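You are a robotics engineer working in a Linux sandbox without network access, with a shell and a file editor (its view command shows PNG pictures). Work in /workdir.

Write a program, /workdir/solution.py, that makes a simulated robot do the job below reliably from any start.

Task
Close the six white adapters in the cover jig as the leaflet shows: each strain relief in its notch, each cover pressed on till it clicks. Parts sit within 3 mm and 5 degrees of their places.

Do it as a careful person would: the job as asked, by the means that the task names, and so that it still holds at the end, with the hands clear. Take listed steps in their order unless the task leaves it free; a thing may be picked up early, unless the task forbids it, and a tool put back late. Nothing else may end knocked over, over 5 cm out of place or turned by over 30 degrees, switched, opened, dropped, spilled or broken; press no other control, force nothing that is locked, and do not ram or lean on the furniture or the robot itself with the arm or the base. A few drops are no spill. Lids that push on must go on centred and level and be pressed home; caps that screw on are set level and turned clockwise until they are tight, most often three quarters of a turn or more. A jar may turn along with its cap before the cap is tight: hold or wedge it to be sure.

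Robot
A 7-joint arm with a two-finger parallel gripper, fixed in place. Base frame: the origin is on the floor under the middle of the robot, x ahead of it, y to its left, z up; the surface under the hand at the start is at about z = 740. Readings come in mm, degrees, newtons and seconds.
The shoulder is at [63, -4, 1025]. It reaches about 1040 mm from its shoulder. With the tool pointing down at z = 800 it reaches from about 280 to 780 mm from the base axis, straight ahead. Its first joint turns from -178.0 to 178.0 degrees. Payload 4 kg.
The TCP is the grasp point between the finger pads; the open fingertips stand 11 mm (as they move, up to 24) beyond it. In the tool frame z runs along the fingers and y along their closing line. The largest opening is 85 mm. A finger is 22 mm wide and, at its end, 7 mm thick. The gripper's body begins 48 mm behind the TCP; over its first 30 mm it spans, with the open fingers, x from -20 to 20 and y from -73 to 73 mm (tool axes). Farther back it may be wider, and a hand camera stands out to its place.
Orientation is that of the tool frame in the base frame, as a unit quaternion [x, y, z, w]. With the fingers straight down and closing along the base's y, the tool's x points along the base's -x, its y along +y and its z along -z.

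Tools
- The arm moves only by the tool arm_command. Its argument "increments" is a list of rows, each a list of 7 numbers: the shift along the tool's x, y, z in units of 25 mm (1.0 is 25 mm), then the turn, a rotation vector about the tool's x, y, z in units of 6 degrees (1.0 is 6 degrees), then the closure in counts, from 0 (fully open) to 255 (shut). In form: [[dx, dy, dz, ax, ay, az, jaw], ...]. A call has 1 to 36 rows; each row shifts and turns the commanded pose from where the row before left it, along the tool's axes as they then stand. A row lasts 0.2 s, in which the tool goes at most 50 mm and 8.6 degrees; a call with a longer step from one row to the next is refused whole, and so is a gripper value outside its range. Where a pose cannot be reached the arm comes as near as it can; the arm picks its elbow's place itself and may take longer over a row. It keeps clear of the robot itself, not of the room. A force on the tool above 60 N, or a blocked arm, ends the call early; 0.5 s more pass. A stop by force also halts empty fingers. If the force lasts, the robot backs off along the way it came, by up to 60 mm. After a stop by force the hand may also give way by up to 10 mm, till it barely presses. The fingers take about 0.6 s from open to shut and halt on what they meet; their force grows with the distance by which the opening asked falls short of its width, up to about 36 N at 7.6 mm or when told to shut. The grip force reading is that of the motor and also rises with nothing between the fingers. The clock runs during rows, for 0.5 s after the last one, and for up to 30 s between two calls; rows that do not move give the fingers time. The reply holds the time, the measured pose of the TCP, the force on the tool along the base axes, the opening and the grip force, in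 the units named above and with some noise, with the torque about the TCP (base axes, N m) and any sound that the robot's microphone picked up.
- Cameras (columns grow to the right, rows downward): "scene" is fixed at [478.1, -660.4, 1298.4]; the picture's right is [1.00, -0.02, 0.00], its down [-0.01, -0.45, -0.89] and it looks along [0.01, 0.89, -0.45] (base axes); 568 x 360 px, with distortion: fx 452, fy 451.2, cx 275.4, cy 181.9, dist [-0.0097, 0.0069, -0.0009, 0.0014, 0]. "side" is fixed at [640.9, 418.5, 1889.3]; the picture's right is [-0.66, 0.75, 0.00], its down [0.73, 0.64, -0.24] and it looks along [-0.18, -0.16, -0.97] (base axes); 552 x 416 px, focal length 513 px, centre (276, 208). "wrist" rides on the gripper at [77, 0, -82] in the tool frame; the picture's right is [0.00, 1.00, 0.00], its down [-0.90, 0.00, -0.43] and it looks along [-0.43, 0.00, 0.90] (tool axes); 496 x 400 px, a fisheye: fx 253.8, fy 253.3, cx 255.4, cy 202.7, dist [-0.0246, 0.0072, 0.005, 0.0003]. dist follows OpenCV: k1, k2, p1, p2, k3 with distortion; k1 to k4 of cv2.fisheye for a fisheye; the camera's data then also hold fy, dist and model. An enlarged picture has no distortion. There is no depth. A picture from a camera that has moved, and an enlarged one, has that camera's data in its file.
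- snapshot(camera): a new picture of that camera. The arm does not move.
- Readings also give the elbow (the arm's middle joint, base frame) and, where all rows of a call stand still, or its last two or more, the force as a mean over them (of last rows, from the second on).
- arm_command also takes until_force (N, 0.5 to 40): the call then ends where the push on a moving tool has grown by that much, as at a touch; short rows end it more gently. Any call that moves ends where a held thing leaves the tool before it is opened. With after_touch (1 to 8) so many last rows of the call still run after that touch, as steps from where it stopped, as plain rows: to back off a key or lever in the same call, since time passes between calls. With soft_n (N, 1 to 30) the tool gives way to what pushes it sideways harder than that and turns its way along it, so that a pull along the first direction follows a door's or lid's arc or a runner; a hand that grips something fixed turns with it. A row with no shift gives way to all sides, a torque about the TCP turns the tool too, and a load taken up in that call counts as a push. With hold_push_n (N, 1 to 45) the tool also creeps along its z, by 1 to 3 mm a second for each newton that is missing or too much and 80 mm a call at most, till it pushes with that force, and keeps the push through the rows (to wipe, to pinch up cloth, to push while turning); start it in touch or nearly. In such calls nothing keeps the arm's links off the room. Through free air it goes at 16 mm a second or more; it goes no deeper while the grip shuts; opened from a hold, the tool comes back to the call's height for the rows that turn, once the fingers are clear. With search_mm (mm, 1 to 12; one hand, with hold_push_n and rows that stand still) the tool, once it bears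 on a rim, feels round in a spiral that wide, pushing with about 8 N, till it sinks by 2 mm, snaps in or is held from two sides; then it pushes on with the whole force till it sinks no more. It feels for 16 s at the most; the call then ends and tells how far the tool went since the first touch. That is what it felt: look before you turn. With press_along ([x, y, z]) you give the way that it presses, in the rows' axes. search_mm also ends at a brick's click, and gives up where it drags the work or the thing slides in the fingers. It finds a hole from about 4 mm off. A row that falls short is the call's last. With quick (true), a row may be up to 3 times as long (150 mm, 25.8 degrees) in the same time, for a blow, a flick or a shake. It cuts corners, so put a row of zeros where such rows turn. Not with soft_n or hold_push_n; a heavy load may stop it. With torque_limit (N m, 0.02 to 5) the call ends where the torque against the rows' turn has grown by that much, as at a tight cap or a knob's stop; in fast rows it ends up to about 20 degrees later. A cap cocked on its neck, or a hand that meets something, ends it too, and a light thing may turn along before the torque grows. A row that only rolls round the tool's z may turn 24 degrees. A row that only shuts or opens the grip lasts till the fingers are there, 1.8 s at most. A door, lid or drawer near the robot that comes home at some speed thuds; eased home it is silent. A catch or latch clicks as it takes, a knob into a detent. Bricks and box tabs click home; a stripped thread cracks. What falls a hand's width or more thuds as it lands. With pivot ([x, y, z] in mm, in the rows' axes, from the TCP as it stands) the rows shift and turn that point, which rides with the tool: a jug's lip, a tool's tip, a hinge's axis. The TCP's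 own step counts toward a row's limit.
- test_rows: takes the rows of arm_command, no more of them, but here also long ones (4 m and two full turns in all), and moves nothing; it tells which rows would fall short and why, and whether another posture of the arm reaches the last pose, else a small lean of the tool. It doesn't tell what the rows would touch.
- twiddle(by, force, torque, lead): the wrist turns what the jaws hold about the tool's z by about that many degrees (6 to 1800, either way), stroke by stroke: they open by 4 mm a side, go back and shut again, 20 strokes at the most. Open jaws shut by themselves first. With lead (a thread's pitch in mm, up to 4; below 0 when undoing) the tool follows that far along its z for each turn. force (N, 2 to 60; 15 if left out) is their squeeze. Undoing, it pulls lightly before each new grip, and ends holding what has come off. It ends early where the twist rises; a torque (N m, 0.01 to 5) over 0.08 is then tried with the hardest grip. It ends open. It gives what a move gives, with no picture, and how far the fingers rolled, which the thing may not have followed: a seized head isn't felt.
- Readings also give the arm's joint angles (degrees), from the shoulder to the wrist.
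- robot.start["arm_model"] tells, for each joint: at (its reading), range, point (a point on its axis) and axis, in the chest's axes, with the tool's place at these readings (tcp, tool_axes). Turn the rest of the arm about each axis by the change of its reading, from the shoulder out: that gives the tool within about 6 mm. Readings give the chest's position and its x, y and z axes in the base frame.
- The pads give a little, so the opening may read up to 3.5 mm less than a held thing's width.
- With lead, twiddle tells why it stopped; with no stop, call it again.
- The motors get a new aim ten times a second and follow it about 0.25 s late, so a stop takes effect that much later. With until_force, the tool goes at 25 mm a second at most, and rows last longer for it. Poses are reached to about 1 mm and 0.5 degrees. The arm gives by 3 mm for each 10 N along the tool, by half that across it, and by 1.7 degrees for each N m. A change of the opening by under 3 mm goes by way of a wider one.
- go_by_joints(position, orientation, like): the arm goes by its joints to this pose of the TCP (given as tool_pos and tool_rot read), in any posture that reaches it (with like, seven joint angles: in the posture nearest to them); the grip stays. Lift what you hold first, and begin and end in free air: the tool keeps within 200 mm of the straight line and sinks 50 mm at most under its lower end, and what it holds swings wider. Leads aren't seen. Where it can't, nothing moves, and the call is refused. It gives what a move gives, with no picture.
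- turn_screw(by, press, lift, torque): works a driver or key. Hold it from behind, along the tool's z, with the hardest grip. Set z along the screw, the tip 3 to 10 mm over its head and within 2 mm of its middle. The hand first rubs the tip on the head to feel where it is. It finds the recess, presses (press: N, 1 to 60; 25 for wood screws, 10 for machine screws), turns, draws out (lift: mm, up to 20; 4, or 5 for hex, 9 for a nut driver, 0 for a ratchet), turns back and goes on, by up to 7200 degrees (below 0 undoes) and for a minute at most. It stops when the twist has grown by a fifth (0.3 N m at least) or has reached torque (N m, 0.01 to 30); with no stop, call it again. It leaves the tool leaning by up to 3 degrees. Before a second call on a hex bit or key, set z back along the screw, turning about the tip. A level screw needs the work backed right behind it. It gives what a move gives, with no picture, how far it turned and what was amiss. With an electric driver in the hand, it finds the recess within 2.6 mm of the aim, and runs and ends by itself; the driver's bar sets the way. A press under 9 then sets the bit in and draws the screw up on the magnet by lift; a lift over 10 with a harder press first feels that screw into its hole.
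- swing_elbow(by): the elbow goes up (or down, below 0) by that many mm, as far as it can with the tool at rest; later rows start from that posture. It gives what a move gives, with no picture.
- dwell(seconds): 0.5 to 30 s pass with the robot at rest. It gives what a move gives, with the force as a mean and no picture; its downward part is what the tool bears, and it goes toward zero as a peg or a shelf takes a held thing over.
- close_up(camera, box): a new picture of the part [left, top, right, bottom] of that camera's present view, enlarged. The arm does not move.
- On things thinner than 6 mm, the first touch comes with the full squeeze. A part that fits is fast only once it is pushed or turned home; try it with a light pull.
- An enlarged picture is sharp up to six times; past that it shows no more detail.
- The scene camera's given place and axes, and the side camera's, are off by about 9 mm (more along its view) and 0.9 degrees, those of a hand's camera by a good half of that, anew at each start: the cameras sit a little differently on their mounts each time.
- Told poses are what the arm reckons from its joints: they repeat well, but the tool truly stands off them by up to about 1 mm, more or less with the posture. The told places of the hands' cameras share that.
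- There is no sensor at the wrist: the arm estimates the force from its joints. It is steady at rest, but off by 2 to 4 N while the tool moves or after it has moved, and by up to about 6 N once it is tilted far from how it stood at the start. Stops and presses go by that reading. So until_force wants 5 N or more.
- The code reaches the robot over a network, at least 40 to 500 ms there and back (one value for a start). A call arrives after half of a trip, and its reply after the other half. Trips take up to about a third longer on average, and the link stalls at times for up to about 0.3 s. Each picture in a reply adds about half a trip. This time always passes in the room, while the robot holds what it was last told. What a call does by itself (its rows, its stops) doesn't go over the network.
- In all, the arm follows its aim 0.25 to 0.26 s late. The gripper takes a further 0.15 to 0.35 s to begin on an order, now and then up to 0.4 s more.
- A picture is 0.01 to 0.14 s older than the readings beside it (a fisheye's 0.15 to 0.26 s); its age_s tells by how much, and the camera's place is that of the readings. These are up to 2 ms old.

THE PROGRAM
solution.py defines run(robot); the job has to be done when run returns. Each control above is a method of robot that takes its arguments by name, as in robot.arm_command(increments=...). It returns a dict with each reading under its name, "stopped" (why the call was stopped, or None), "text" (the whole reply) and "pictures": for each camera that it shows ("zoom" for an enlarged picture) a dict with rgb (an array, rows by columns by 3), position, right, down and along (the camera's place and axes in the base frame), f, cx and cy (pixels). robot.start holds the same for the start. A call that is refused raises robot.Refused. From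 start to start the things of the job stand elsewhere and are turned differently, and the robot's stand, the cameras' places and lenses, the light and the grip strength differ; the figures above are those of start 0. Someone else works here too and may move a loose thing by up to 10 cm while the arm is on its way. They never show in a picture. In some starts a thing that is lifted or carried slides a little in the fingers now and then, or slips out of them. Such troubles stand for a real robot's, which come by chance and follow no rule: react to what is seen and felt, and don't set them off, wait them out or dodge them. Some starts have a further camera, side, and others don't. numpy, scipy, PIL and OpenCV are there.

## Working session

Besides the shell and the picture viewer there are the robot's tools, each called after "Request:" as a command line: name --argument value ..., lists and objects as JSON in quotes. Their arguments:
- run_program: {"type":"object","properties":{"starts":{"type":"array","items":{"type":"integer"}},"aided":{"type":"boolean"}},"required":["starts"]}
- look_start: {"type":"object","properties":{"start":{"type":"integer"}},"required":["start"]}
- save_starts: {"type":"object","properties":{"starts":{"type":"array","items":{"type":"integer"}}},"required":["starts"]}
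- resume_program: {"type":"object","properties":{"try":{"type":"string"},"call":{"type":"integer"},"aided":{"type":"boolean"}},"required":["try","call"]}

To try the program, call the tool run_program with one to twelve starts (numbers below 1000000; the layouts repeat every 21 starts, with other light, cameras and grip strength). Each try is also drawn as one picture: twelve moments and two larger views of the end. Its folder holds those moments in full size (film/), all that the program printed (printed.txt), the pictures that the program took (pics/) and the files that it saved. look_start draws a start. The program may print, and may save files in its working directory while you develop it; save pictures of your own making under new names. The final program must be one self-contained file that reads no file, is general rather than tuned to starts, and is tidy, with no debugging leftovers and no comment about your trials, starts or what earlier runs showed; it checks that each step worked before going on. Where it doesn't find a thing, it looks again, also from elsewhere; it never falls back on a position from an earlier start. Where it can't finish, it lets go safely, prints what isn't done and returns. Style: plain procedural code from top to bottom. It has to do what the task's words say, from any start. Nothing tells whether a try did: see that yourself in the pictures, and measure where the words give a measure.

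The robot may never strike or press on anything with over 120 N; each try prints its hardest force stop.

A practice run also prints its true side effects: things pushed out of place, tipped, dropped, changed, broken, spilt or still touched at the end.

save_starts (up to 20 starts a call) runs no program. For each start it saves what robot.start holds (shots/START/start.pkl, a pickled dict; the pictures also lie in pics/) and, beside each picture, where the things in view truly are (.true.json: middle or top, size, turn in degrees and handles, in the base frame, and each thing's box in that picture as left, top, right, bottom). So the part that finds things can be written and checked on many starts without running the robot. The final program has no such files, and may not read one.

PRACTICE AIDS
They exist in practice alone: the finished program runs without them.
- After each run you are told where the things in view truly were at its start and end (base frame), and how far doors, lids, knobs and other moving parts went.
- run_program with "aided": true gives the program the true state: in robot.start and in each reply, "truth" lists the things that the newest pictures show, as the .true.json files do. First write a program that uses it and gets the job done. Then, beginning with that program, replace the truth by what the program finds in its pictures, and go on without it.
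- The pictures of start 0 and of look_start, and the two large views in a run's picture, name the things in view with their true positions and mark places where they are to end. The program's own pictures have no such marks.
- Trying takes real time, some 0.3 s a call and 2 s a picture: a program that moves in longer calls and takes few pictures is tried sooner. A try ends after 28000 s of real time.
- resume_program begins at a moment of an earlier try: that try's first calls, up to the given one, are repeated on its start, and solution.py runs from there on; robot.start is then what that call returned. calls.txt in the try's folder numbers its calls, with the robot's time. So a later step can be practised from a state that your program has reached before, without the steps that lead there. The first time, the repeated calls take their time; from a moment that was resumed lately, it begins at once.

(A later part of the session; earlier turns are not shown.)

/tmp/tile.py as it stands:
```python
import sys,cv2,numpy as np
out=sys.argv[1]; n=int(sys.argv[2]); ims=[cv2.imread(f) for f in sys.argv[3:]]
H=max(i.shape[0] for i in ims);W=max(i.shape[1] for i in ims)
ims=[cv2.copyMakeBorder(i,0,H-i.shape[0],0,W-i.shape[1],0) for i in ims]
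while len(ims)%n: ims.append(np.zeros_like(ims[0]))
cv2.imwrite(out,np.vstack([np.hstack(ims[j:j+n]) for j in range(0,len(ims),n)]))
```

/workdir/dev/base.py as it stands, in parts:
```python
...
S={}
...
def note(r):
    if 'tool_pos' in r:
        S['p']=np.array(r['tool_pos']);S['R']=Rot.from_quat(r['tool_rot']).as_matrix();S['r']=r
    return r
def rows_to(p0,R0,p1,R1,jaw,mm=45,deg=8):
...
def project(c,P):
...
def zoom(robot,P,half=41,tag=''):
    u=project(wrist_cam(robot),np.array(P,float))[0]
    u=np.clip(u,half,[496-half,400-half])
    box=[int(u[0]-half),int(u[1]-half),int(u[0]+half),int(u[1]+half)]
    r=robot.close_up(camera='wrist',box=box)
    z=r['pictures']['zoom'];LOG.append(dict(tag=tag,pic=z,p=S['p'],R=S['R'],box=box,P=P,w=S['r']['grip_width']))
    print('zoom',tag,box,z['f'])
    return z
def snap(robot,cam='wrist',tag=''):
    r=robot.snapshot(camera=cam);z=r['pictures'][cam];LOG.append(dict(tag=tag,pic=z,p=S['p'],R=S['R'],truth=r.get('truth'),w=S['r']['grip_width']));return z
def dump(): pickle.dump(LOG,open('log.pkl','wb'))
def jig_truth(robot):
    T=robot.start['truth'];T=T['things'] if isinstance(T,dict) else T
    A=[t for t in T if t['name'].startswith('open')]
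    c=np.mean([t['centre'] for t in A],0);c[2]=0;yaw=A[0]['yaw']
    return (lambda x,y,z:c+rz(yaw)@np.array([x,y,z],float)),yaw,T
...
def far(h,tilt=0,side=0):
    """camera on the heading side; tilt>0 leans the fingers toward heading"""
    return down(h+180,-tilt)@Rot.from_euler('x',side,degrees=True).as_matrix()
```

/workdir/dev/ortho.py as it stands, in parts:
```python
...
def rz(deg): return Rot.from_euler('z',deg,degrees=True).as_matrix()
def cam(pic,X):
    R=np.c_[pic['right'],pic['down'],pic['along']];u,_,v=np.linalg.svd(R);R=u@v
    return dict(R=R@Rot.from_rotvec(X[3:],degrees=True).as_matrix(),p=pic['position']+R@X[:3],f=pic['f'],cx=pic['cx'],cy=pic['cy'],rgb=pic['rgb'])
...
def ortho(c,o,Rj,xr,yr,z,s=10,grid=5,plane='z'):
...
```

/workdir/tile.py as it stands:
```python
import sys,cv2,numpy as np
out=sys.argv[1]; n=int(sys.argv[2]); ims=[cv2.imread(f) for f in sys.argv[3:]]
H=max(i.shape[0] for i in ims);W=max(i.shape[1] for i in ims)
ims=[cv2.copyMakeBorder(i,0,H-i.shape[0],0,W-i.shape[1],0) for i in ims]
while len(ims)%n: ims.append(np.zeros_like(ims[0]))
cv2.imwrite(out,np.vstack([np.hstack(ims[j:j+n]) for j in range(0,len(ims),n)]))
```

```bash
cd /workdir; cat $(ls -d runs/*/ | tail -1)printed.txt
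```

```text
move [372.8 308.9 800. ] err [-0.9 -0.8  0. ] [ 0.15 -0.06  0.23] F [-0.3, 0.7, 0.4] w 0.0 26.7 j [41.0, 37.0, -4.9, 106.6, 4.7, 36.7, -3.9] None 7.6
zero d [ 0.07 -0.07 -0.2 ] [-0.04  0.11 -0.  ] p [371.9, 308.2, 800.2] F [-0.3, 0.8, 0.1] [-0.31, 0.69, 0.24] w 0.0 26.4 None []
zero d [-0.07 -0.07  0.1 ] [ 0.11  0.04 -0.  ] p [371.8, 308.2, 800.1] F [-0.2, 0.7, 0.3] [-0.22, 0.73, 0.3] w 0.0 26.8 None []
zero d [ 0.  -0.  -0.1] [0. 0. 0.] p [371.8, 308.2, 800.2] F [-0.1, 0.7, 0.4] [-0.19, 0.67, 0.35] w 0.0 26.1 None []
zero d [0. 0. 0.] [-0.11 -0.04  0.  ] p [371.8, 308.2, 800.2] F [-0.2, 0.6, 0.3] [-0.17, 0.64, 0.37] w 0.0 26.9 None []
x.3 d [0. 0. 0.] [0. 0. 0.] p [371.8, 308.2, 800.2] F [-0.2, 0.5, 0.5] None w 0.0 27.0 None []
x.3 d [ 1.55 -0.57  0.  ] [ 0.04 -0.11  0.  ] p [372.5, 309.7, 800.2] F [-0.7, 0.2, 0.8] None w 0.0 27.3 None []
x.3 d [ 0.    0.14 -0.1 ] [-0.04  0.11 -0.  ] p [372.6, 309.6, 800.3] F [-0.6, 0.3, 0.8] None w 0.0 26.7 None []
x.3 d [-0.07 -0.07  0.  ] [0. 0. 0.] p [372.5, 309.6, 800.3] F [-0.6, 0.5, 0.7] None w 0.0 26.9 None []
x.3 d [ 0.07  0.07 -0.  ] [0. 0. 0.] p [372.6, 309.6, 800.3] F [-0.7, 0.5, 1.0] None w 0.0 26.5 None []
x.3 d [ 0.85  0.56 -0.1 ] [ 0.11  0.04 -0.  ] p [373.6, 309.8, 800.4] F [-1.0, 0.5, 0.6] None w 0.0 26.5 None []
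y+-.3 d [-0.07 -0.07  0.  ] [-0.11 -0.04  0.  ] p [373.5, 309.8, 800.4] F [-1.0, 0.5, 0.7] None w 0.0 26.5 None []
y+-.3 d [ 0.07  0.07 -0.  ] [0. 0. 0.] p [373.6, 309.8, 800.4] F [-1.0, 0.7, 0.8] None w 0.0 26.5 None []
y+-.3 d [-0.07 -0.07  0.  ] [ 0.11  0.04 -0.  ] p [373.5, 309.8, 800.4] F [-1.2, 0.5, 0.7] None w 0.0 26.8 None []
y+-.3 d [0. 0. 0.] [-0.11 -0.04  0.  ] p [373.5, 309.8, 800.4] F [-1.2, 0.6, 0.7] None w 0.0 26.8 None []
y+-.3 d [0. 0. 0.] [0. 0. 0.] p [373.5, 309.8, 800.4] F [-1.0, 0.7, 0.7] None w 0.0 26.5 None []
y+-.3 d [0. 0. 0.] [0. 0. 0.] p [373.5, 309.8, 800.4] F [-0.9, 0.6, 0.7] None w 0.0 26.9 None []
z2 d [-0.36 -0.07  2.3 ] [ 0.04 -0.11  0.  ] p [373.2, 309.6, 798.1] F [-0.7, 0.8, 1.7] None w 0.0 26.9 None []
z2 d [0.29 0.15 2.3 ] [0. 0. 0.] p [373.5, 309.7, 795.8] F [-0.3, 0.5, 1.8] None w 0.0 26.8 None []
z2 d [-0.07 -0.07  1.8 ] [0. 0. 0.] p [373.4, 309.7, 794.0] F [-0.3, 0.2, 2.0] None w 0.0 27.0 None []
z2 d [-0.49 -0.63  2.3 ] [ 0.   -0.   -0.15] p [372.6, 309.8, 791.7] F [0.2, 0.0, 2.0] None w 0.0 26.5 None []
z-2 d [ 0.14  0.14 -2.2 ] [0.06 0.15 0.15] p [372.8, 309.8, 793.9] F [-0.2, -0.1, 0.1] None w 0.0 26.6 None []
z-2 d [-0.14  0.13 -2.3 ] [0. 0. 0.] p [372.8, 309.6, 796.2] F [-0.1, -0.4, -0.3] None w 0.0 27.0 None []
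z-2 d [ 0.14 -0.29 -2.1 ] [0. 0. 0.] p [372.7, 309.9, 798.3] F [0.3, -0.2, -0.6] None w 0.0 26.7 None []
z-2 d [ 0.21 -0.08 -1.8 ] [0. 0. 0.] p [372.8, 310.1, 800.1] F [0.2, -0.2, -1.0] None w 0.0 26.5 None []
z+-10 d [ 0.13  0.04 10.2 ] [-0.06 -0.15  0.  ] p [372.9, 310.2, 789.9] F [0.6, 0.3, 1.6] None w 0.0 26.4 None []
z+-10 d [ -0.72   0.12 -10.6 ] [-0.04  0.11 -0.  ] p [372.5, 309.6, 800.5] F [1.1, 0.5, -1.6] None w 0.0 26.6 None []
z+-10 d [ 0.91 -0.34 10.3 ] [ 0.04 -0.11 -0.15] p [372.9, 310.5, 790.2] F [0.1, -0.8, 1.3] None w 0.0 26.7 None []
z+-10 d [-0.43  0.12 -9.8 ] [-0.04  0.11  0.15] p [372.7, 310.1, 800.0] F [0.9, -0.3, -1.4] None w 0.0 26.8 None []
z+-10 d [0.49 0.09 9.9 ] [ 0.04 -0.11 -0.15] p [373.1, 310.4, 790.1] F [0.6, -1.2, 1.6] None w 0.0 27.3 None []
z+-10 d [ -0.51   0.04 -10.2 ] [-0.04  0.11  0.15] p [372.8, 310.0, 800.3] F [0.5, -0.5, -0.8] None w 0.0 26.5 None []
z+-10x1 d [-1.00e-02  3.00e-01  1.06e+01] [ 0.04 -0.11  0.  ] p [373.0, 309.8, 789.7] F [0.4, -0.4, 1.8] None w 0.0 26.3 None []
z+-10x1 d [-1.00e-02 -3.00e-02 -1.07e+01] [ 0.06  0.15 -0.  ] p [373.0, 309.8, 800.4] F [-0.2, -0.4, -1.6] None w 0.0 26.5 None []
z+-10x1 d [-0.09 -0.03 10.1 ] [-0.06 -0.15  0.  ] p [372.9, 309.8, 790.3] F [0.3, 0.7, 1.7] None w 0.0 26.7 None []
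z+-10x1 d [-0.22 -0.09 -9.2 ] [-0.04  0.11 -0.  ] p [372.7, 309.7, 799.5] F [-0.4, 0.4, -0.4] None w 0.0 27.0 None []
ry+-.3 d [-0.   0.   0.1] [0. 0. 0.] p [372.7, 309.7, 799.4] F [-0.5, 0.4, -0.3] None w 0.0 26.3 None []
ry+-.3 d [0. 0. 0.] [0. 0. 0.] p [372.7, 309.7, 799.4] F [-0.4, 0.4, -0.3] None w 0.0 26.7 None []
ry+-.3 d [0. 0. 0.] [0. 0. 0.] p [372.7, 309.7, 799.4] F [-0.5, 0.3, -0.3] None w 0.0 26.3 None []
ry+-.3 d [0. 0. 0.] [0. 0. 0.] p [372.7, 309.7, 799.4] F [-0.5, 0.1, -0.4] None w 0.0 26.5 None []
move [372.8 308.9 780. ] err [-0.1 -0.   0.7] [ 0.15 -0.06  0.23] F [-0.5, 1.2, 1.1] w 0.0 26.9 j [41.1, 39.3, -4.8, 107.1, 5.2, 33.9, -4.3] None 54.7
zoom closed [213, 211, 295, 293] 1439.4
touch d [0.5  0.09 8.3 ] [-0.04  0.11 -0.  ] p [373.1, 309.2, 772.4] F [-0.2, 0.6, 0.8] None w 0.0 26.3 stopped in row 24: the force on the tool changed by as much as was asked; the commanded pose now lies on the row's line, as far along as the tool got []
time: 61.1
tool_pos: [373.1, 309.2, 772.4]
tool_rot: [0.925, 0.381, 0.0, -0.001]
contact_force: [-0.2, 0.6, 0.8]
moment: [-0.02, -0.07, 0.0]
grip_width: 0.0
grasp_force: 26.3
joint angles: [41.2, 40.3, -4.6, 107.2, 5.3, 32.8, -4.4]
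elbow: [268.0, 174.9, 1346.0]
joints allow a turn about the tool's z of: [230.0, -230.0]
chest position: [0.1, 0.1, 1024.8]
chest axes: [[1.0, 0.0, 0.0], [0.0, 1.0, 0.0], [0.0, 0.0, 1.0]]
stopped in row 24: the force on the tool changed by as much as was asked; the commanded pose now lies on the row's line, as far along as the tool got
zero d [0. 0. 0.] [0. 0. 0.] p [373.1, 309.2, 772.4] F [-0.3, 0.6, 0.5] [-0.22, 0.67, 0.56] w 0.0 26.4 None []
z1 d [0. 0. 0.] [0. 0. 0.] p [373.1, 309.2, 772.4] F [-0.5, 0.4, 2.9] [-0.58, 0.24, 2.94] w 0.0 26.8 None []
z1 d [0. 0. 0.] [0. 0. 0.] p [373.1, 309.2, 772.4] F [-1.1, -0.3, 5.2] [-1.01, -0.19, 5.22] w 0.0 25.9 None []
z1 d [-0.   0.   0.1] [0. 0. 0.] p [373.1, 309.2, 772.3] F [-1.4, -0.6, 7.2] [-1.43, -0.58, 7.3] w 0.0 26.8 None []
z1 d [0. 0. 0.] [0. 0. 0.] p [373.1, 309.2, 772.3] F [-1.8, -1.0, 9.3] [-1.75, -1.01, 9.39] w 0.0 26.5 None []
z-1 d [0. 0. 0.] [0. 0. 0.] p [373.1, 309.2, 772.3] F [-1.3, -0.6, 7.2] [-1.31, -0.59, 7.28] w 0.0 26.9 None []
z-1 d [ 0.  -0.  -0.1] [0. 0. 0.] p [373.1, 309.2, 772.4] F [-0.9, 0.0, 5.3] [-0.94, -0.14, 5.12] w 0.0 26.5 None []
z-1 d [0. 0. 0.] [0. 0. 0.] p [373.1, 309.2, 772.4] F [-0.5, 0.2, 3.0] [-0.51, 0.31, 3.01] w 0.0 26.1 None []
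z-1 d [0. 0. 0.] [0. 0. 0.] p [373.1, 309.2, 772.4] F [-0.1, 0.7, 0.2] [-0.09, 0.6, 0.51] w 0.0 26.1 None []
z-1 d [-0.14 -0.14 -0.9 ] [ 0.11  0.04 -0.  ] p [372.9, 309.2, 773.3] F [-0.4, 0.5, -0.3] [-0.34, 0.57, -0.42] w 0.0 26.2 None []
z-1 d [ 0.07  0.07 -0.8 ] [0. 0. 0.] p [373.0, 309.2, 774.1] F [-0.5, 0.6, -0.9] [-0.41, 0.58, -0.84] w 0.0 26.8 None []
z-1 d [ 0.07 -0.08 -1.3 ] [0. 0. 0.] p [373.0, 309.3, 775.4] F [-0.3, 0.3, -1.2] [-0.46, 0.38, -1.16] w 0.0 26.3 None []
z-1 d [ 0.21 -0.08 -1.  ] [0. 0. 0.] p [373.1, 309.5, 776.4] F [-0.2, 0.6, -1.1] [-0.16, 0.6, -1.21] w 0.0 26.8 None []
move [372.8 308.9 800. ] err [-0.1 -0.  -0.1] [-0.27 -0.24 -0.28] F [0.6, 0.7, -0.5] w 0.0 27.5 j [41.3, 37.2, -4.9, 106.2, 5.3, 37.2, -4.2] None 83.2
jaw220 d [ 0.07 -0.07 -0.1 ] [0. 0. 0.] p [372.7, 309.0, 800.0] F [0.4, 0.8, -0.5] [0.45, 0.73, -0.51] w 12.0 0.0 None []
jaw200 d [0. 0. 0.] [0. 0. 0.] p [372.7, 309.0, 800.0] F [0.4, 0.7, -0.5] [0.31, 0.67, -0.52] w 18.0 0.2 None []
jaw170 d [0. 0. 0.] [0. 0. 0.] p [372.7, 309.0, 800.0] F [0.3, 0.5, -0.3] [0.25, 0.56, -0.39] w 27.9 0.1 None []
jaw140 d [0. 0. 0.] [0. 0. 0.] p [372.7, 309.0, 800.0] F [0.2, 0.6, -0.4] [0.18, 0.44, -0.36] w 38.7 0.0 None []
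jaw100 d [0. 0. 0.] [0. 0. 0.] p [372.7, 309.0, 800.0] F [0.0, 0.3, -0.5] [0.08, 0.39, -0.46] w 51.9 0.1 None []
jaw60 d [0. 0. 0.] [0. 0. 0.] p [372.7, 309.0, 800.0] F [0.0, 0.1, -0.2] [0.0, 0.17, -0.33] w 64.8 0.1 None []
jaw30 d [0. 0. 0.] [0. 0. 0.] p [372.7, 309.0, 800.0] F [0.0, 0.2, -0.2] [0.0, 0.17, -0.27] w 74.7 0.1 None []
jaw0 d [0. 0. 0.] [0. 0. 0.] p [372.7, 309.0, 800.0] F [0.0, 0.3, -0.2] [0.0, 0.17, -0.22] w 84.9 0.0 None []
```

```bash
cd /workdir; cat > /tmp/m.py <<'E'
import sys;sys.path.insert(0,'dev')
from ortho import *
R,p,X=pickle.load(open('my/ba.pkl','rb'))
L=[l for l in pickle.load(open('runs/004_start1/log.pkl','rb')) if 'box' in l]+[l for l in pickle.load(open('runs/006_start1/log.pkl','rb')) if 'box' in l][-2:]
C=[cam(l['pic'],X) for l in L]
o=np.array([442.1,352.9,0]);Rj=rz(-45)
os_=o+Rj@[17.5,-78.5,0];Rs=rz(-31)
ims=[ortho(C[i],os_,Rs,(-12,12),(-16,16),758.5,s=20,grid=2) for i in (0,3,7,9)]
im2=[ortho(C[i],o,Rj,(5,29),(-66,-34),765.5,s=20,grid=2) for i in (1,4,8,10)]
im3=[ortho(C[i],o,Rj,(5,29),(746,770),-52,s=20,grid=2,plane='y') for i in (4,6,8)]+[ortho(C[10],o,Rj,(5,29),(746,770),-50,s=20,grid=2,plane='y')]
cv2.imwrite('my/a.png',np.vstack([np.hstack(ims),np.hstack(im2),np.hstack(im3)]))
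E
python3 /tmp/m.py
```

```text
(no output)
```

View /workdir/my/a.png

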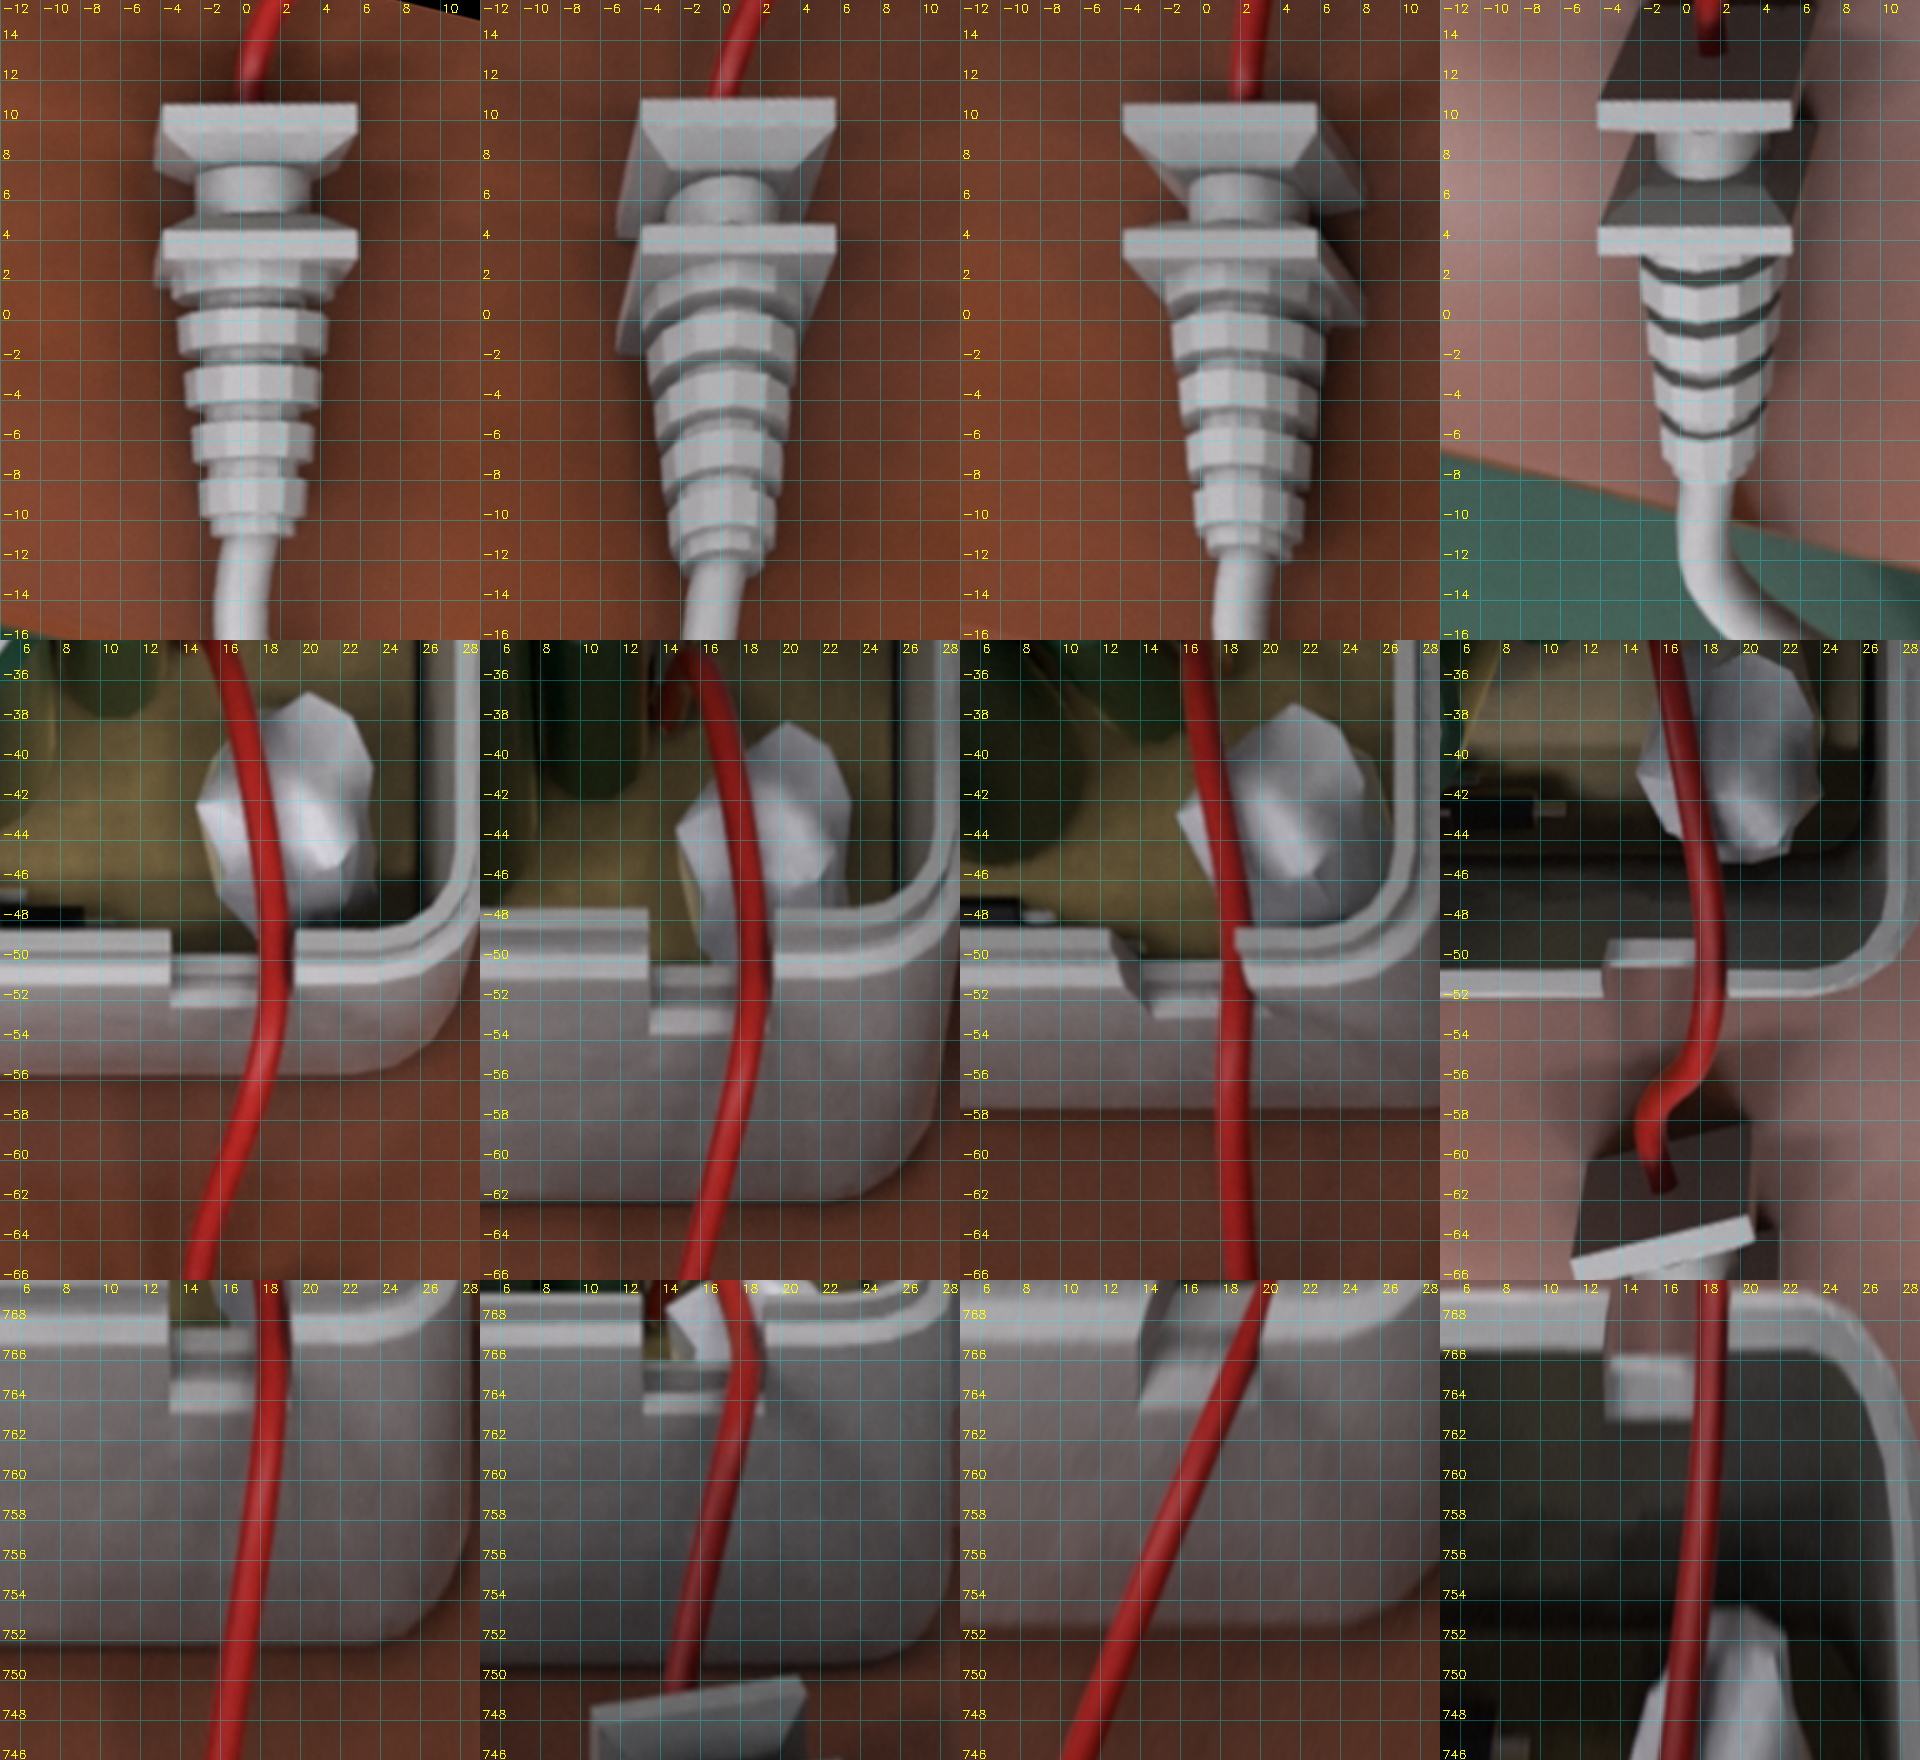

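```bash
cd /workdir; cat > dev/ctl.py <<'E'
def call(robot,rows,tag='',**kw):
    """rows relative to commanded pose; tracks commanded pose in S['cp'],S['cR']"""
    r=note(robot.arm_command(increments=[list(map(float,x)) for x in rows],**kw))
    p0=S['cp'].copy()
    for x in rows:
        S['cp']=S['cp']+S['cR']@np.array(x[:3])*25;S['cR']=S['cR']@Rot.from_rotvec(np.array(x[3:6])*6,degrees=True).as_matrix()
    S['jaw']=rows[-1][6]
    if r['stopped'] or 'hold_push_n' in kw:
        d=S['cp']-p0
        if np.linalg.norm(d)>0.01 and 'hold_push_n' not in kw:
            d/=np.linalg.norm(d);S['cp']=p0+d*(d@(S['p']-p0))
        else: S['cp']=S['p'].copy()
    skip=('time','tool_pos','tool_rot','contact_force','mean force','moment','grip_width','grasp_force','joint angles','elbow','joints allow','chest')
    pj=S['Ji'](S['p']) if 'Ji' in S else S['p']
    print(tag,'pj',np.round(pj,2),'err',np.round(S['p']-S['cp'],1),np.round(Rot.from_matrix(S['cR'].T@S['R']).as_rotvec(degrees=True),2),'F',r.get('mean force') or r['contact_force'],'M',r['moment'],'w',r['grip_width'],r['grasp_force'],[l for l in r['text'].split('\n') if not l.startswith(skip)])
    return r
def go(robot,p,R=None,jaw=None,mm=45,deg=8,still=0,tag='go',**kw):
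    if jaw is None: jaw=S.get('jaw',0)
    if R is None: R=S['cR']
    rows=rows_to(S['cp'],S['cR'],np.array(p,float),R,jaw,mm,deg)+[[0,0,0,0,0,0,jaw]]*still
    for i in range(0,len(rows),36): r=call(robot,rows[i:i+36],tag,**kw)
    return r
def grip(robot,jaw,n=2): return call(robot,[[0,0,0,0,0,0,jaw]]*n,'grip')
def joints(robot,p,R,like):
    r=note(robot.go_by_joints(position=list(map(float,p)),orientation=list(Rot.from_matrix(R).as_quat()),like=like));S['cp']=np.array(p,float);S['cR']=R;print('joints',r['joint angles'],S['p']-p)
def begin(robot):
    note(robot.start);S['cp']=S['p'].copy();S['cR']=S['R'].copy()
    J,yaw,T=jig_truth(robot);o=J(0,0,0);S['Ji']=lambda p:rz(yaw).T@(p-o)
    return J,yaw,T
def szoom(robot,cam,P,half):
    c=robot.start['pictures'][cam];u=project(c,np.array(P,float))[0]
    return robot.close_up(camera=cam,box=[int(u[0]-half),int(u[1]-half*.7),int(u[0]+half),int(u[1]+half*.7)])
E
cat > dev/e4.py <<'E'
def run(robot):
    J,yaw,T=begin(robot)
    h=yaw+90
    joints(robot,J(0,-120,950),far(h),[45,20,0,90,0,70,0])
    # groove centre of relief 4
    g=np.array([43+17.5,-78.5])+rz(14)[:2,:2]@[1.0,7.0]-[0,0.6]
    off=5.0
    t=g-rz(14)[:2,:2]@[0,off]
    tip=np.array([0,0,-24.])
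    go(robot,J(*t,800),far(h+14),jaw=190)
    go(robot,J(*t,772.35+9.7-2.8),mm=5,still=2)
    zoom(robot,S['p']+tip,tag='pre')
    grip(robot,255)
    zoom(robot,S['p']+tip,tag='held')
    go(robot,J(*t,802),mm=5)
    n=np.array([43+16.3,-51-0.6-off])
    go(robot,J(*n,802),far(h),mm=5,still=2)
    zoom(robot,S['p']+tip,tag='over');snap(robot)
    szoom(robot,'scene',J(*n,765),45)
    go(robot,J(*n,780),mm=1,until_force=6)
    zoom(robot,S['p']+tip,tag='touch')
    for i in range(6):
        call(robot,[[0,0,1.5/25,0,0,0,255]]+[[0,0,0,0,0,0,255]]*2,'push')
    zoom(robot,S['p']+tip,tag='pushed')
    go(robot,S['cp']+[0,0,9],mm=3,still=2)
    grip(robot,200)
    zoom(robot,S['p']+tip,tag='open')
    go(robot,J(*n,810),mm=5,still=2)
    zoom(robot,J(*n,765),tag='after');snap(robot)
    szoom(robot,'scene',J(*n,765),45)
    dump()
E
cat dev/base.py dev/ctl.py dev/e4.py > solution.py; cat > last.sh <<'E'
#!/bin/bash
d=$(ls -d runs/*/ | tail -1); echo $d; cut -c1-${2:-260} $d/printed.txt | grep -v '^zoom'
python3 tile.py my/a.png ${1:-4} $(ls $d/pics/*.png | grep -v 000_)
E
chmod +x last.sh
```

```text
(no output)
```

Request:
run_program --starts '[1]' --aided true

```text
start 1: the program ran to its end; ended at 37 s after 27 calls; force stops 0; side effects: none; picture: runs/008_start1/film.png
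truly, at the start (base frame, mm): open white adapter middle [260.0, 535.0, 764.0], turned -45.0 degrees; open white adapter middle [320.0, 474.0, 764.0], turned -45.0 degrees; open white adapter middle [381.0, 414.0, 764.0], turned -45.0 degrees; open white adapter middle [442.0, 353.0, 764.0], turned -45.0 degrees; open white adapter middle [503.0, 292.0, 764.0], turned -45.0 degrees; open white adapter middle [564.0, 231.0, 764.0], turned -45.0 degrees; white strain relief middle [212.0, 472.0, 753.0], turned -57.0 degrees; white strain relief middle [276.0, 407.0, 753.0], turned -35.0 degrees; white strain relief middle [334.0, 350.0, 753.0], turned -53.0 degrees; white strain relief middle [399.0, 285.0, 753.0], turned -31.0 degrees; white strain relief middle [455.0, 228.0, 753.0], turned -55.0 degrees; white strain relief middle [520.0, 164.0, 753.0], turned -36.0 degrees; white adapter cover middle [52.0, 554.0, 749.0], turned 23.0 degrees; white adapter cover middle [151.0, 629.0, 749.0], turned 41.0 degrees; white adapter cover middle [266.0, 717.0, 749.0], turned -177.0 degrees; white adapter cover middle [608.0, 117.0, 749.0], turned -55.0 degrees
truly, at the end (base frame, mm): open white adapter middle [260.0, 535.0, 764.0], turned -45.0 degrees; open white adapter middle [320.0, 474.0, 764.0], turned -45.0 degrees; open white adapter middle [381.0, 414.0, 764.0], turned -45.0 degrees; open white adapter middle [442.0, 353.0, 764.0], turned -45.0 degrees; open white adapter middle [503.0, 292.0, 764.0], turned -45.0 degrees; open white adapter middle [564.0, 231.0, 764.0], turned -45.0 degrees; white strain relief middle [212.0, 472.0, 753.0], turned -57.0 degrees; white strain relief middle [276.0, 407.0, 753.0], turned -35.0 degrees; white strain relief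 middle [334.0, 350.0, 753.0], turned -53.0 degrees; white strain relief middle [412.0, 300.0, 765.0], turned -45.0 degrees; white strain relief middle [455.0, 228.0, 753.0], turned -55.0 degrees; white strain relief middle [520.0, 164.0, 753.0], turned -36.0 degrees; white adapter cover middle [52.0, 554.0, 749.0], turned 23.0 degrees; white adapter cover middle [151.0, 629.0, 749.0], turned 41.0 degrees; white adapter cover middle [266.0, 717.0, 749.0], turned -177.0 degrees; white adapter cover middle [608.0, 117.0, 749.0], turned -55.0 degrees
joints [43.4, 18.5, -5.9, 103.1, 2.1, 58.5, -5.0] [-0.21385292  0.08614708  0.5       ]
go pj [ 61.52 -76.6  799.7 ] err [ 0.6 -0.2 -0.3] [ 0.06 -0.1  -0.18] F [-0.8, 0.4, 0.6] M [-0.07, 0.0, -0.08] w 21.9 0.1 []
go pj [ 61.02 -76.82 779.3 ] err [0.1 0.  0. ] [-0.26 -0.01 -0.18] F [0.03, 1.15, 1.44] M [-0.21, 0.03, -0.05] w 21.9 0.0 []
zoom pre [213, 206, 295, 288] 1450.4
grip pj [ 61.09 -76.6  779.5 ] err [0.3 0.1 0.2] [-0.26 -0.01 -0.18] F [0.12, 1.15, 1.14] M [-0.21, 0.22, -0.11] w 9.6 32.8 []
zoom held [213, 206, 295, 288] 1450.4
go pj [ 61.09 -77.31 801.8 ] err [-0.2 -0.4 -0.2] [-0.26 -0.01 -0.18] F [-0.4, 0.8, -1.0] M [-0.15, 0.09, -0.14] w 9.6 33.2 []
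go pj [ 59.47 -56.73 802.2 ] err [ 0.  -0.2  0.2] [ 0.    0.   -0.18] F [-1.35, 0.17, 0.5] M [-0.09, -0.15, 0.02] w 9.6 32.4 []
zoom over [213, 206, 295, 288] 1450.4
go pj [ 59.26 -56.66 792.3 ] err [-0.1 -0.   0. ] [ 0.    0.   -0.18] F [-0.1, 1.0, 3.1] M [-0.21, -0.01, 0.01] w 9.6 32.7 ["stopped in row 14: the force on the tool changed by as much as was asked; the commanded pose now lies on the row's line, as far along as the tool got"]
zoom touch [213, 206, 295, 288] 1450.4
push pj [ 59.26 -56.52 792.3 ] err [0.  0.1 1.5] [ 0.    0.   -0.18] F [-0.45, 0.76, 4.65] M [-0.15, -0.04, 0.08] w 9.6 32.3 []
push pj [ 59.26 -56.24 792.1 ] err [0.2 0.3 2.8] [-0.04  0.11 -0.18] F [-0.99, 0.14, 8.56] M [-0.16, -0.03, 0.09] w 9.6 32.9 []
push pj [ 59.26 -55.81 791.9 ] err [0.5 0.6 4.1] [ 0.06  0.15 -0.28] F [-1.94, 0.66, 10.43] M [-0.1, 0.0, 0.01] w 9.6 33.0 []
push pj [ 59.47 -55.74 791.8 ] err [0.7 0.5 5.5] [ 0.06  0.15 -0.28] F [-3.09, -0.17, 14.37] M [-0.09, 0.0, 0.06] w 9.6 32.7 []
push pj [ 59.4  -55.67 791.7 ] err [0.7 0.6 6.9] [-0.13  0.32 -0.18] F [-2.04, -1.54, 16.27] M [-0.15, -0.03, -0.02] w 9.6 32.9 []
push pj [ 59.54 -55.53 791.6 ] err [0.9 0.6 8.3] [-0.03  0.36 -0.18] F [-3.22, -1.22, 19.77] M [-0.1, 0.07, -0.11] w 9.6 32.7 []
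zoom pushed [213, 206, 295, 288] 1450.4
go pj [ 59.54 -56.52 792.1 ] err [ 0.2 -0.1 -0.2] [ 0.    0.   -0.18] F [0.25, 1.45, 2.14] M [-0.11, 0.07, -0.06] w 9.6 32.9 []
grip pj [ 59.54 -56.52 792.1 ] err [ 0.2 -0.1 -0.2] [ 0.    0.   -0.18] F [0.1, 1.09, 1.42] M [-0.01, 0.04, -0.06] w 18.9 0.0 []
zoom open [213, 206, 295, 288] 1450.4
go pj [ 59.61 -56.45 809.4 ] err [ 0.3 -0.1 -0.6] [ 0.    0.   -0.18] F [-0.12, -0.46, -1.59] M [0.09, 0.08, -0.06] w 18.9 0.1 []
zoom after [213, 186, 295, 268] 1484.3
```

```bash
cd /workdir; ./last.sh 4 | head -12
```

```text
runs/008_start1/
joints [43.4, 18.5, -5.9, 103.1, 2.1, 58.5, -5.0] [-0.21385292  0.08614708  0.5       ]
go pj [ 61.52 -76.6  799.7 ] err [ 0.6 -0.2 -0.3] [ 0.06 -0.1  -0.18] F [-0.8, 0.4, 0.6] M [-0.07, 0.0, -0.08] w 21.9 0.1 []
go pj [ 61.02 -76.82 779.3 ] err [0.1 0.  0. ] [-0.26 -0.01 -0.18] F [0.03, 1.15, 1.44] M [-0.21, 0.03, -0.05] w 21.9 0.0 []
grip pj [ 61.09 -76.6  779.5 ] err [0.3 0.1 0.2] [-0.26 -0.01 -0.18] F [0.12, 1.15, 1.14] M [-0.21, 0.22, -0.11] w 9.6 32.8 []
go pj [ 61.09 -77.31 801.8 ] err [-0.2 -0.4 -0.2] [-0.26 -0.01 -0.18] F [-0.4, 0.8, -1.0] M [-0.15, 0.09, -0.14] w 9.6 33.2 []
go pj [ 59.47 -56.73 802.2 ] err [ 0.  -0.2  0.2] [ 0.    0.   -0.18] F [-1.35, 0.17, 0.5] M [-0.09, -0.15, 0.02] w 9.6 32.4 []
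go pj [ 59.26 -56.66 792.3 ] err [-0.1 -0.   0. ] [ 0.    0.   -0.18] F [-0.1, 1.0, 3.1] M [-0.21, -0.01, 0.01] w 9.6 32.7 ["stopped in row 14: the force on the tool changed by as much as was asked; the commanded pose now lies on the row's line, as far along a
push pj [ 59.26 -56.52 792.3 ] err [0.  0.1 1.5] [ 0.    0.   -0.18] F [-0.45, 0.76, 4.65] M [-0.15, -0.04, 0.08] w 9.6 32.3 []
push pj [ 59.26 -56.24 792.1 ] err [0.2 0.3 2.8] [-0.04  0.11 -0.18] F [-0.99, 0.14, 8.56] M [-0.16, -0.03, 0.09] w 9.6 32.9 []
push pj [ 59.26 -55.81 791.9 ] err [0.5 0.6 4.1] [ 0.06  0.15 -0.28] F [-1.94, 0.66, 10.43] M [-0.1, 0.0, 0.01] w 9.6 33.0 []
push pj [ 59.47 -55.74 791.8 ] err [0.7 0.5 5.5] [ 0.06  0.15 -0.28] F [-3.09, -0.17, 14.37] M [-0.09, 0.0, 0.06] w 9.6 32.7 []
```

View /workdir/my/a.png

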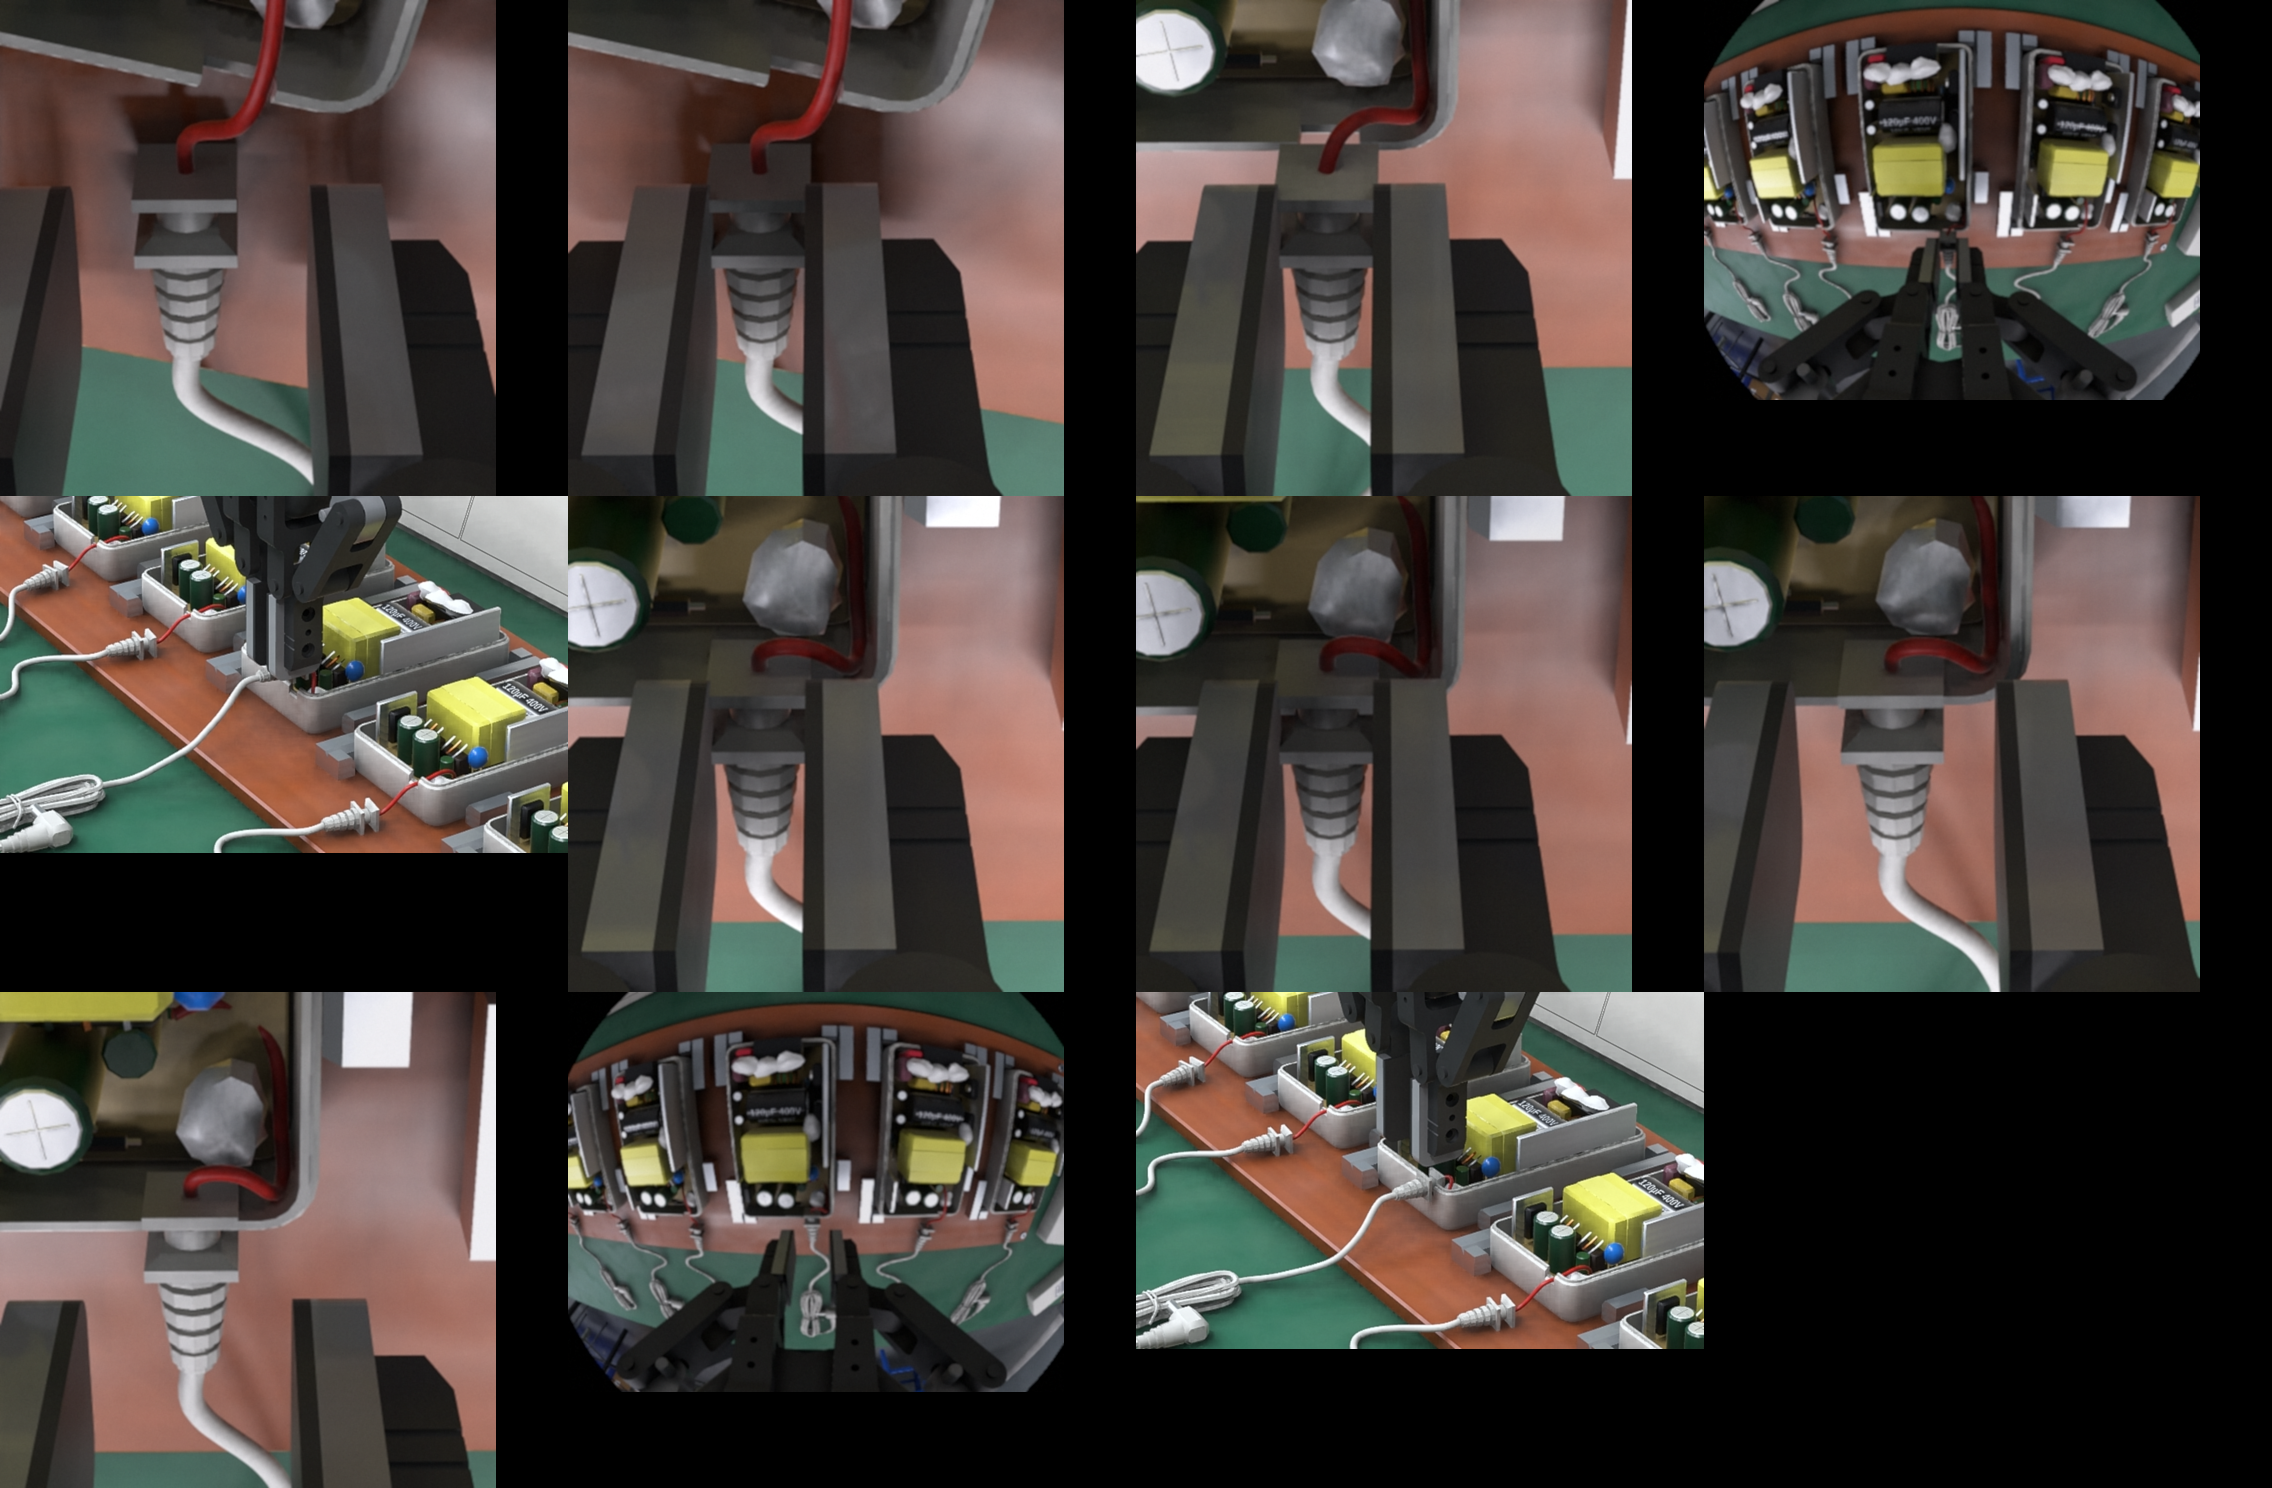

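```bash
cd /workdir; tail -3 runs/008_start1/calls.txt; cat > dev/e5.py <<'E'
def run(robot):
    note(robot.start);S['cp']=S['p'].copy();S['cR']=S['R'].copy()
    print(robot.start.keys(), robot.start['pictures'].keys())
    robot.start['pictures']['wrist']=robot.snapshot(camera='wrist')['pictures']['wrist']
    robot.start['pictures']['scene']=robot.snapshot(camera='scene')['pictures']['scene']
    yaw=-45;o=np.array([411.667,383.167,0]);J=lambda x,y,z:o+rz(yaw)@np.array([x,y,z],float);S['Ji']=lambda p:rz(yaw).T@(p-o)
    h=yaw+90;tip=np.array([0,0,-24.])
    n=np.array([43+16.3,-51-0.6-3])
    go(robot,J(*n,802),far(h),jaw=255,still=2)
    go(robot,J(*n,780),mm=1,until_force=6)
    for i in range(4):
        call(robot,[[0,0,3/25,0,0,0,255]]+[[0,0,0,0,0,0,255]]*2,'push')
    go(robot,J(*n,815),mm=5,still=2)
    zoom(robot,J(*n,765),tag='after')
    go(robot,J(*n,860))
    c=np.array([608,117,0.]);hc=-55+90
    go(robot,c+[0,0,860],far(hc),jaw=20)
    go(robot,c+[0,0,800],far(hc),still=2);snap(robot)
    go(robot,c+[0,0,764],far(hc),mm=10,still=2)
    grip(robot,255);snap(robot)
    zoom(robot,c+[0,0,759],140,tag='held')
    go(robot,c+[0,0,850],mm=20)
    go(robot,J(43-0.8,-0.2,850),far(h))
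    go(robot,J(43-0.8,-0.2,810),far(h),mm=10,still=2);snap(robot)
    zoom(robot,J(43,0,800),140,tag='over')
    szoom(robot,'scene',J(43,0,775),45)
    go(robot,J(43-0.8,-0.2,780),mm=1,until_force=6)
    szoom(robot,'scene',J(43,0,775),45)
    for i in range(8):
        call(robot,[[0,0,2.5/25,0,0,0,255]]+[[0,0,0,0,0,0,255]]*2,'push')
    szoom(robot,'scene',J(43,0,775),45)
    go(robot,S['p'],mm=3,still=2)
    grip(robot,40)
    go(robot,J(43,0,850),mm=10,still=2);snap(robot)
    szoom(robot,'scene',J(43,0,775),45)
    dump()
E
cat dev/base.py dev/ctl.py dev/e5.py > solution.py
```

```text
25 36.0 s close_up
26 36.4 s snapshot
27 36.9 s close_up
```

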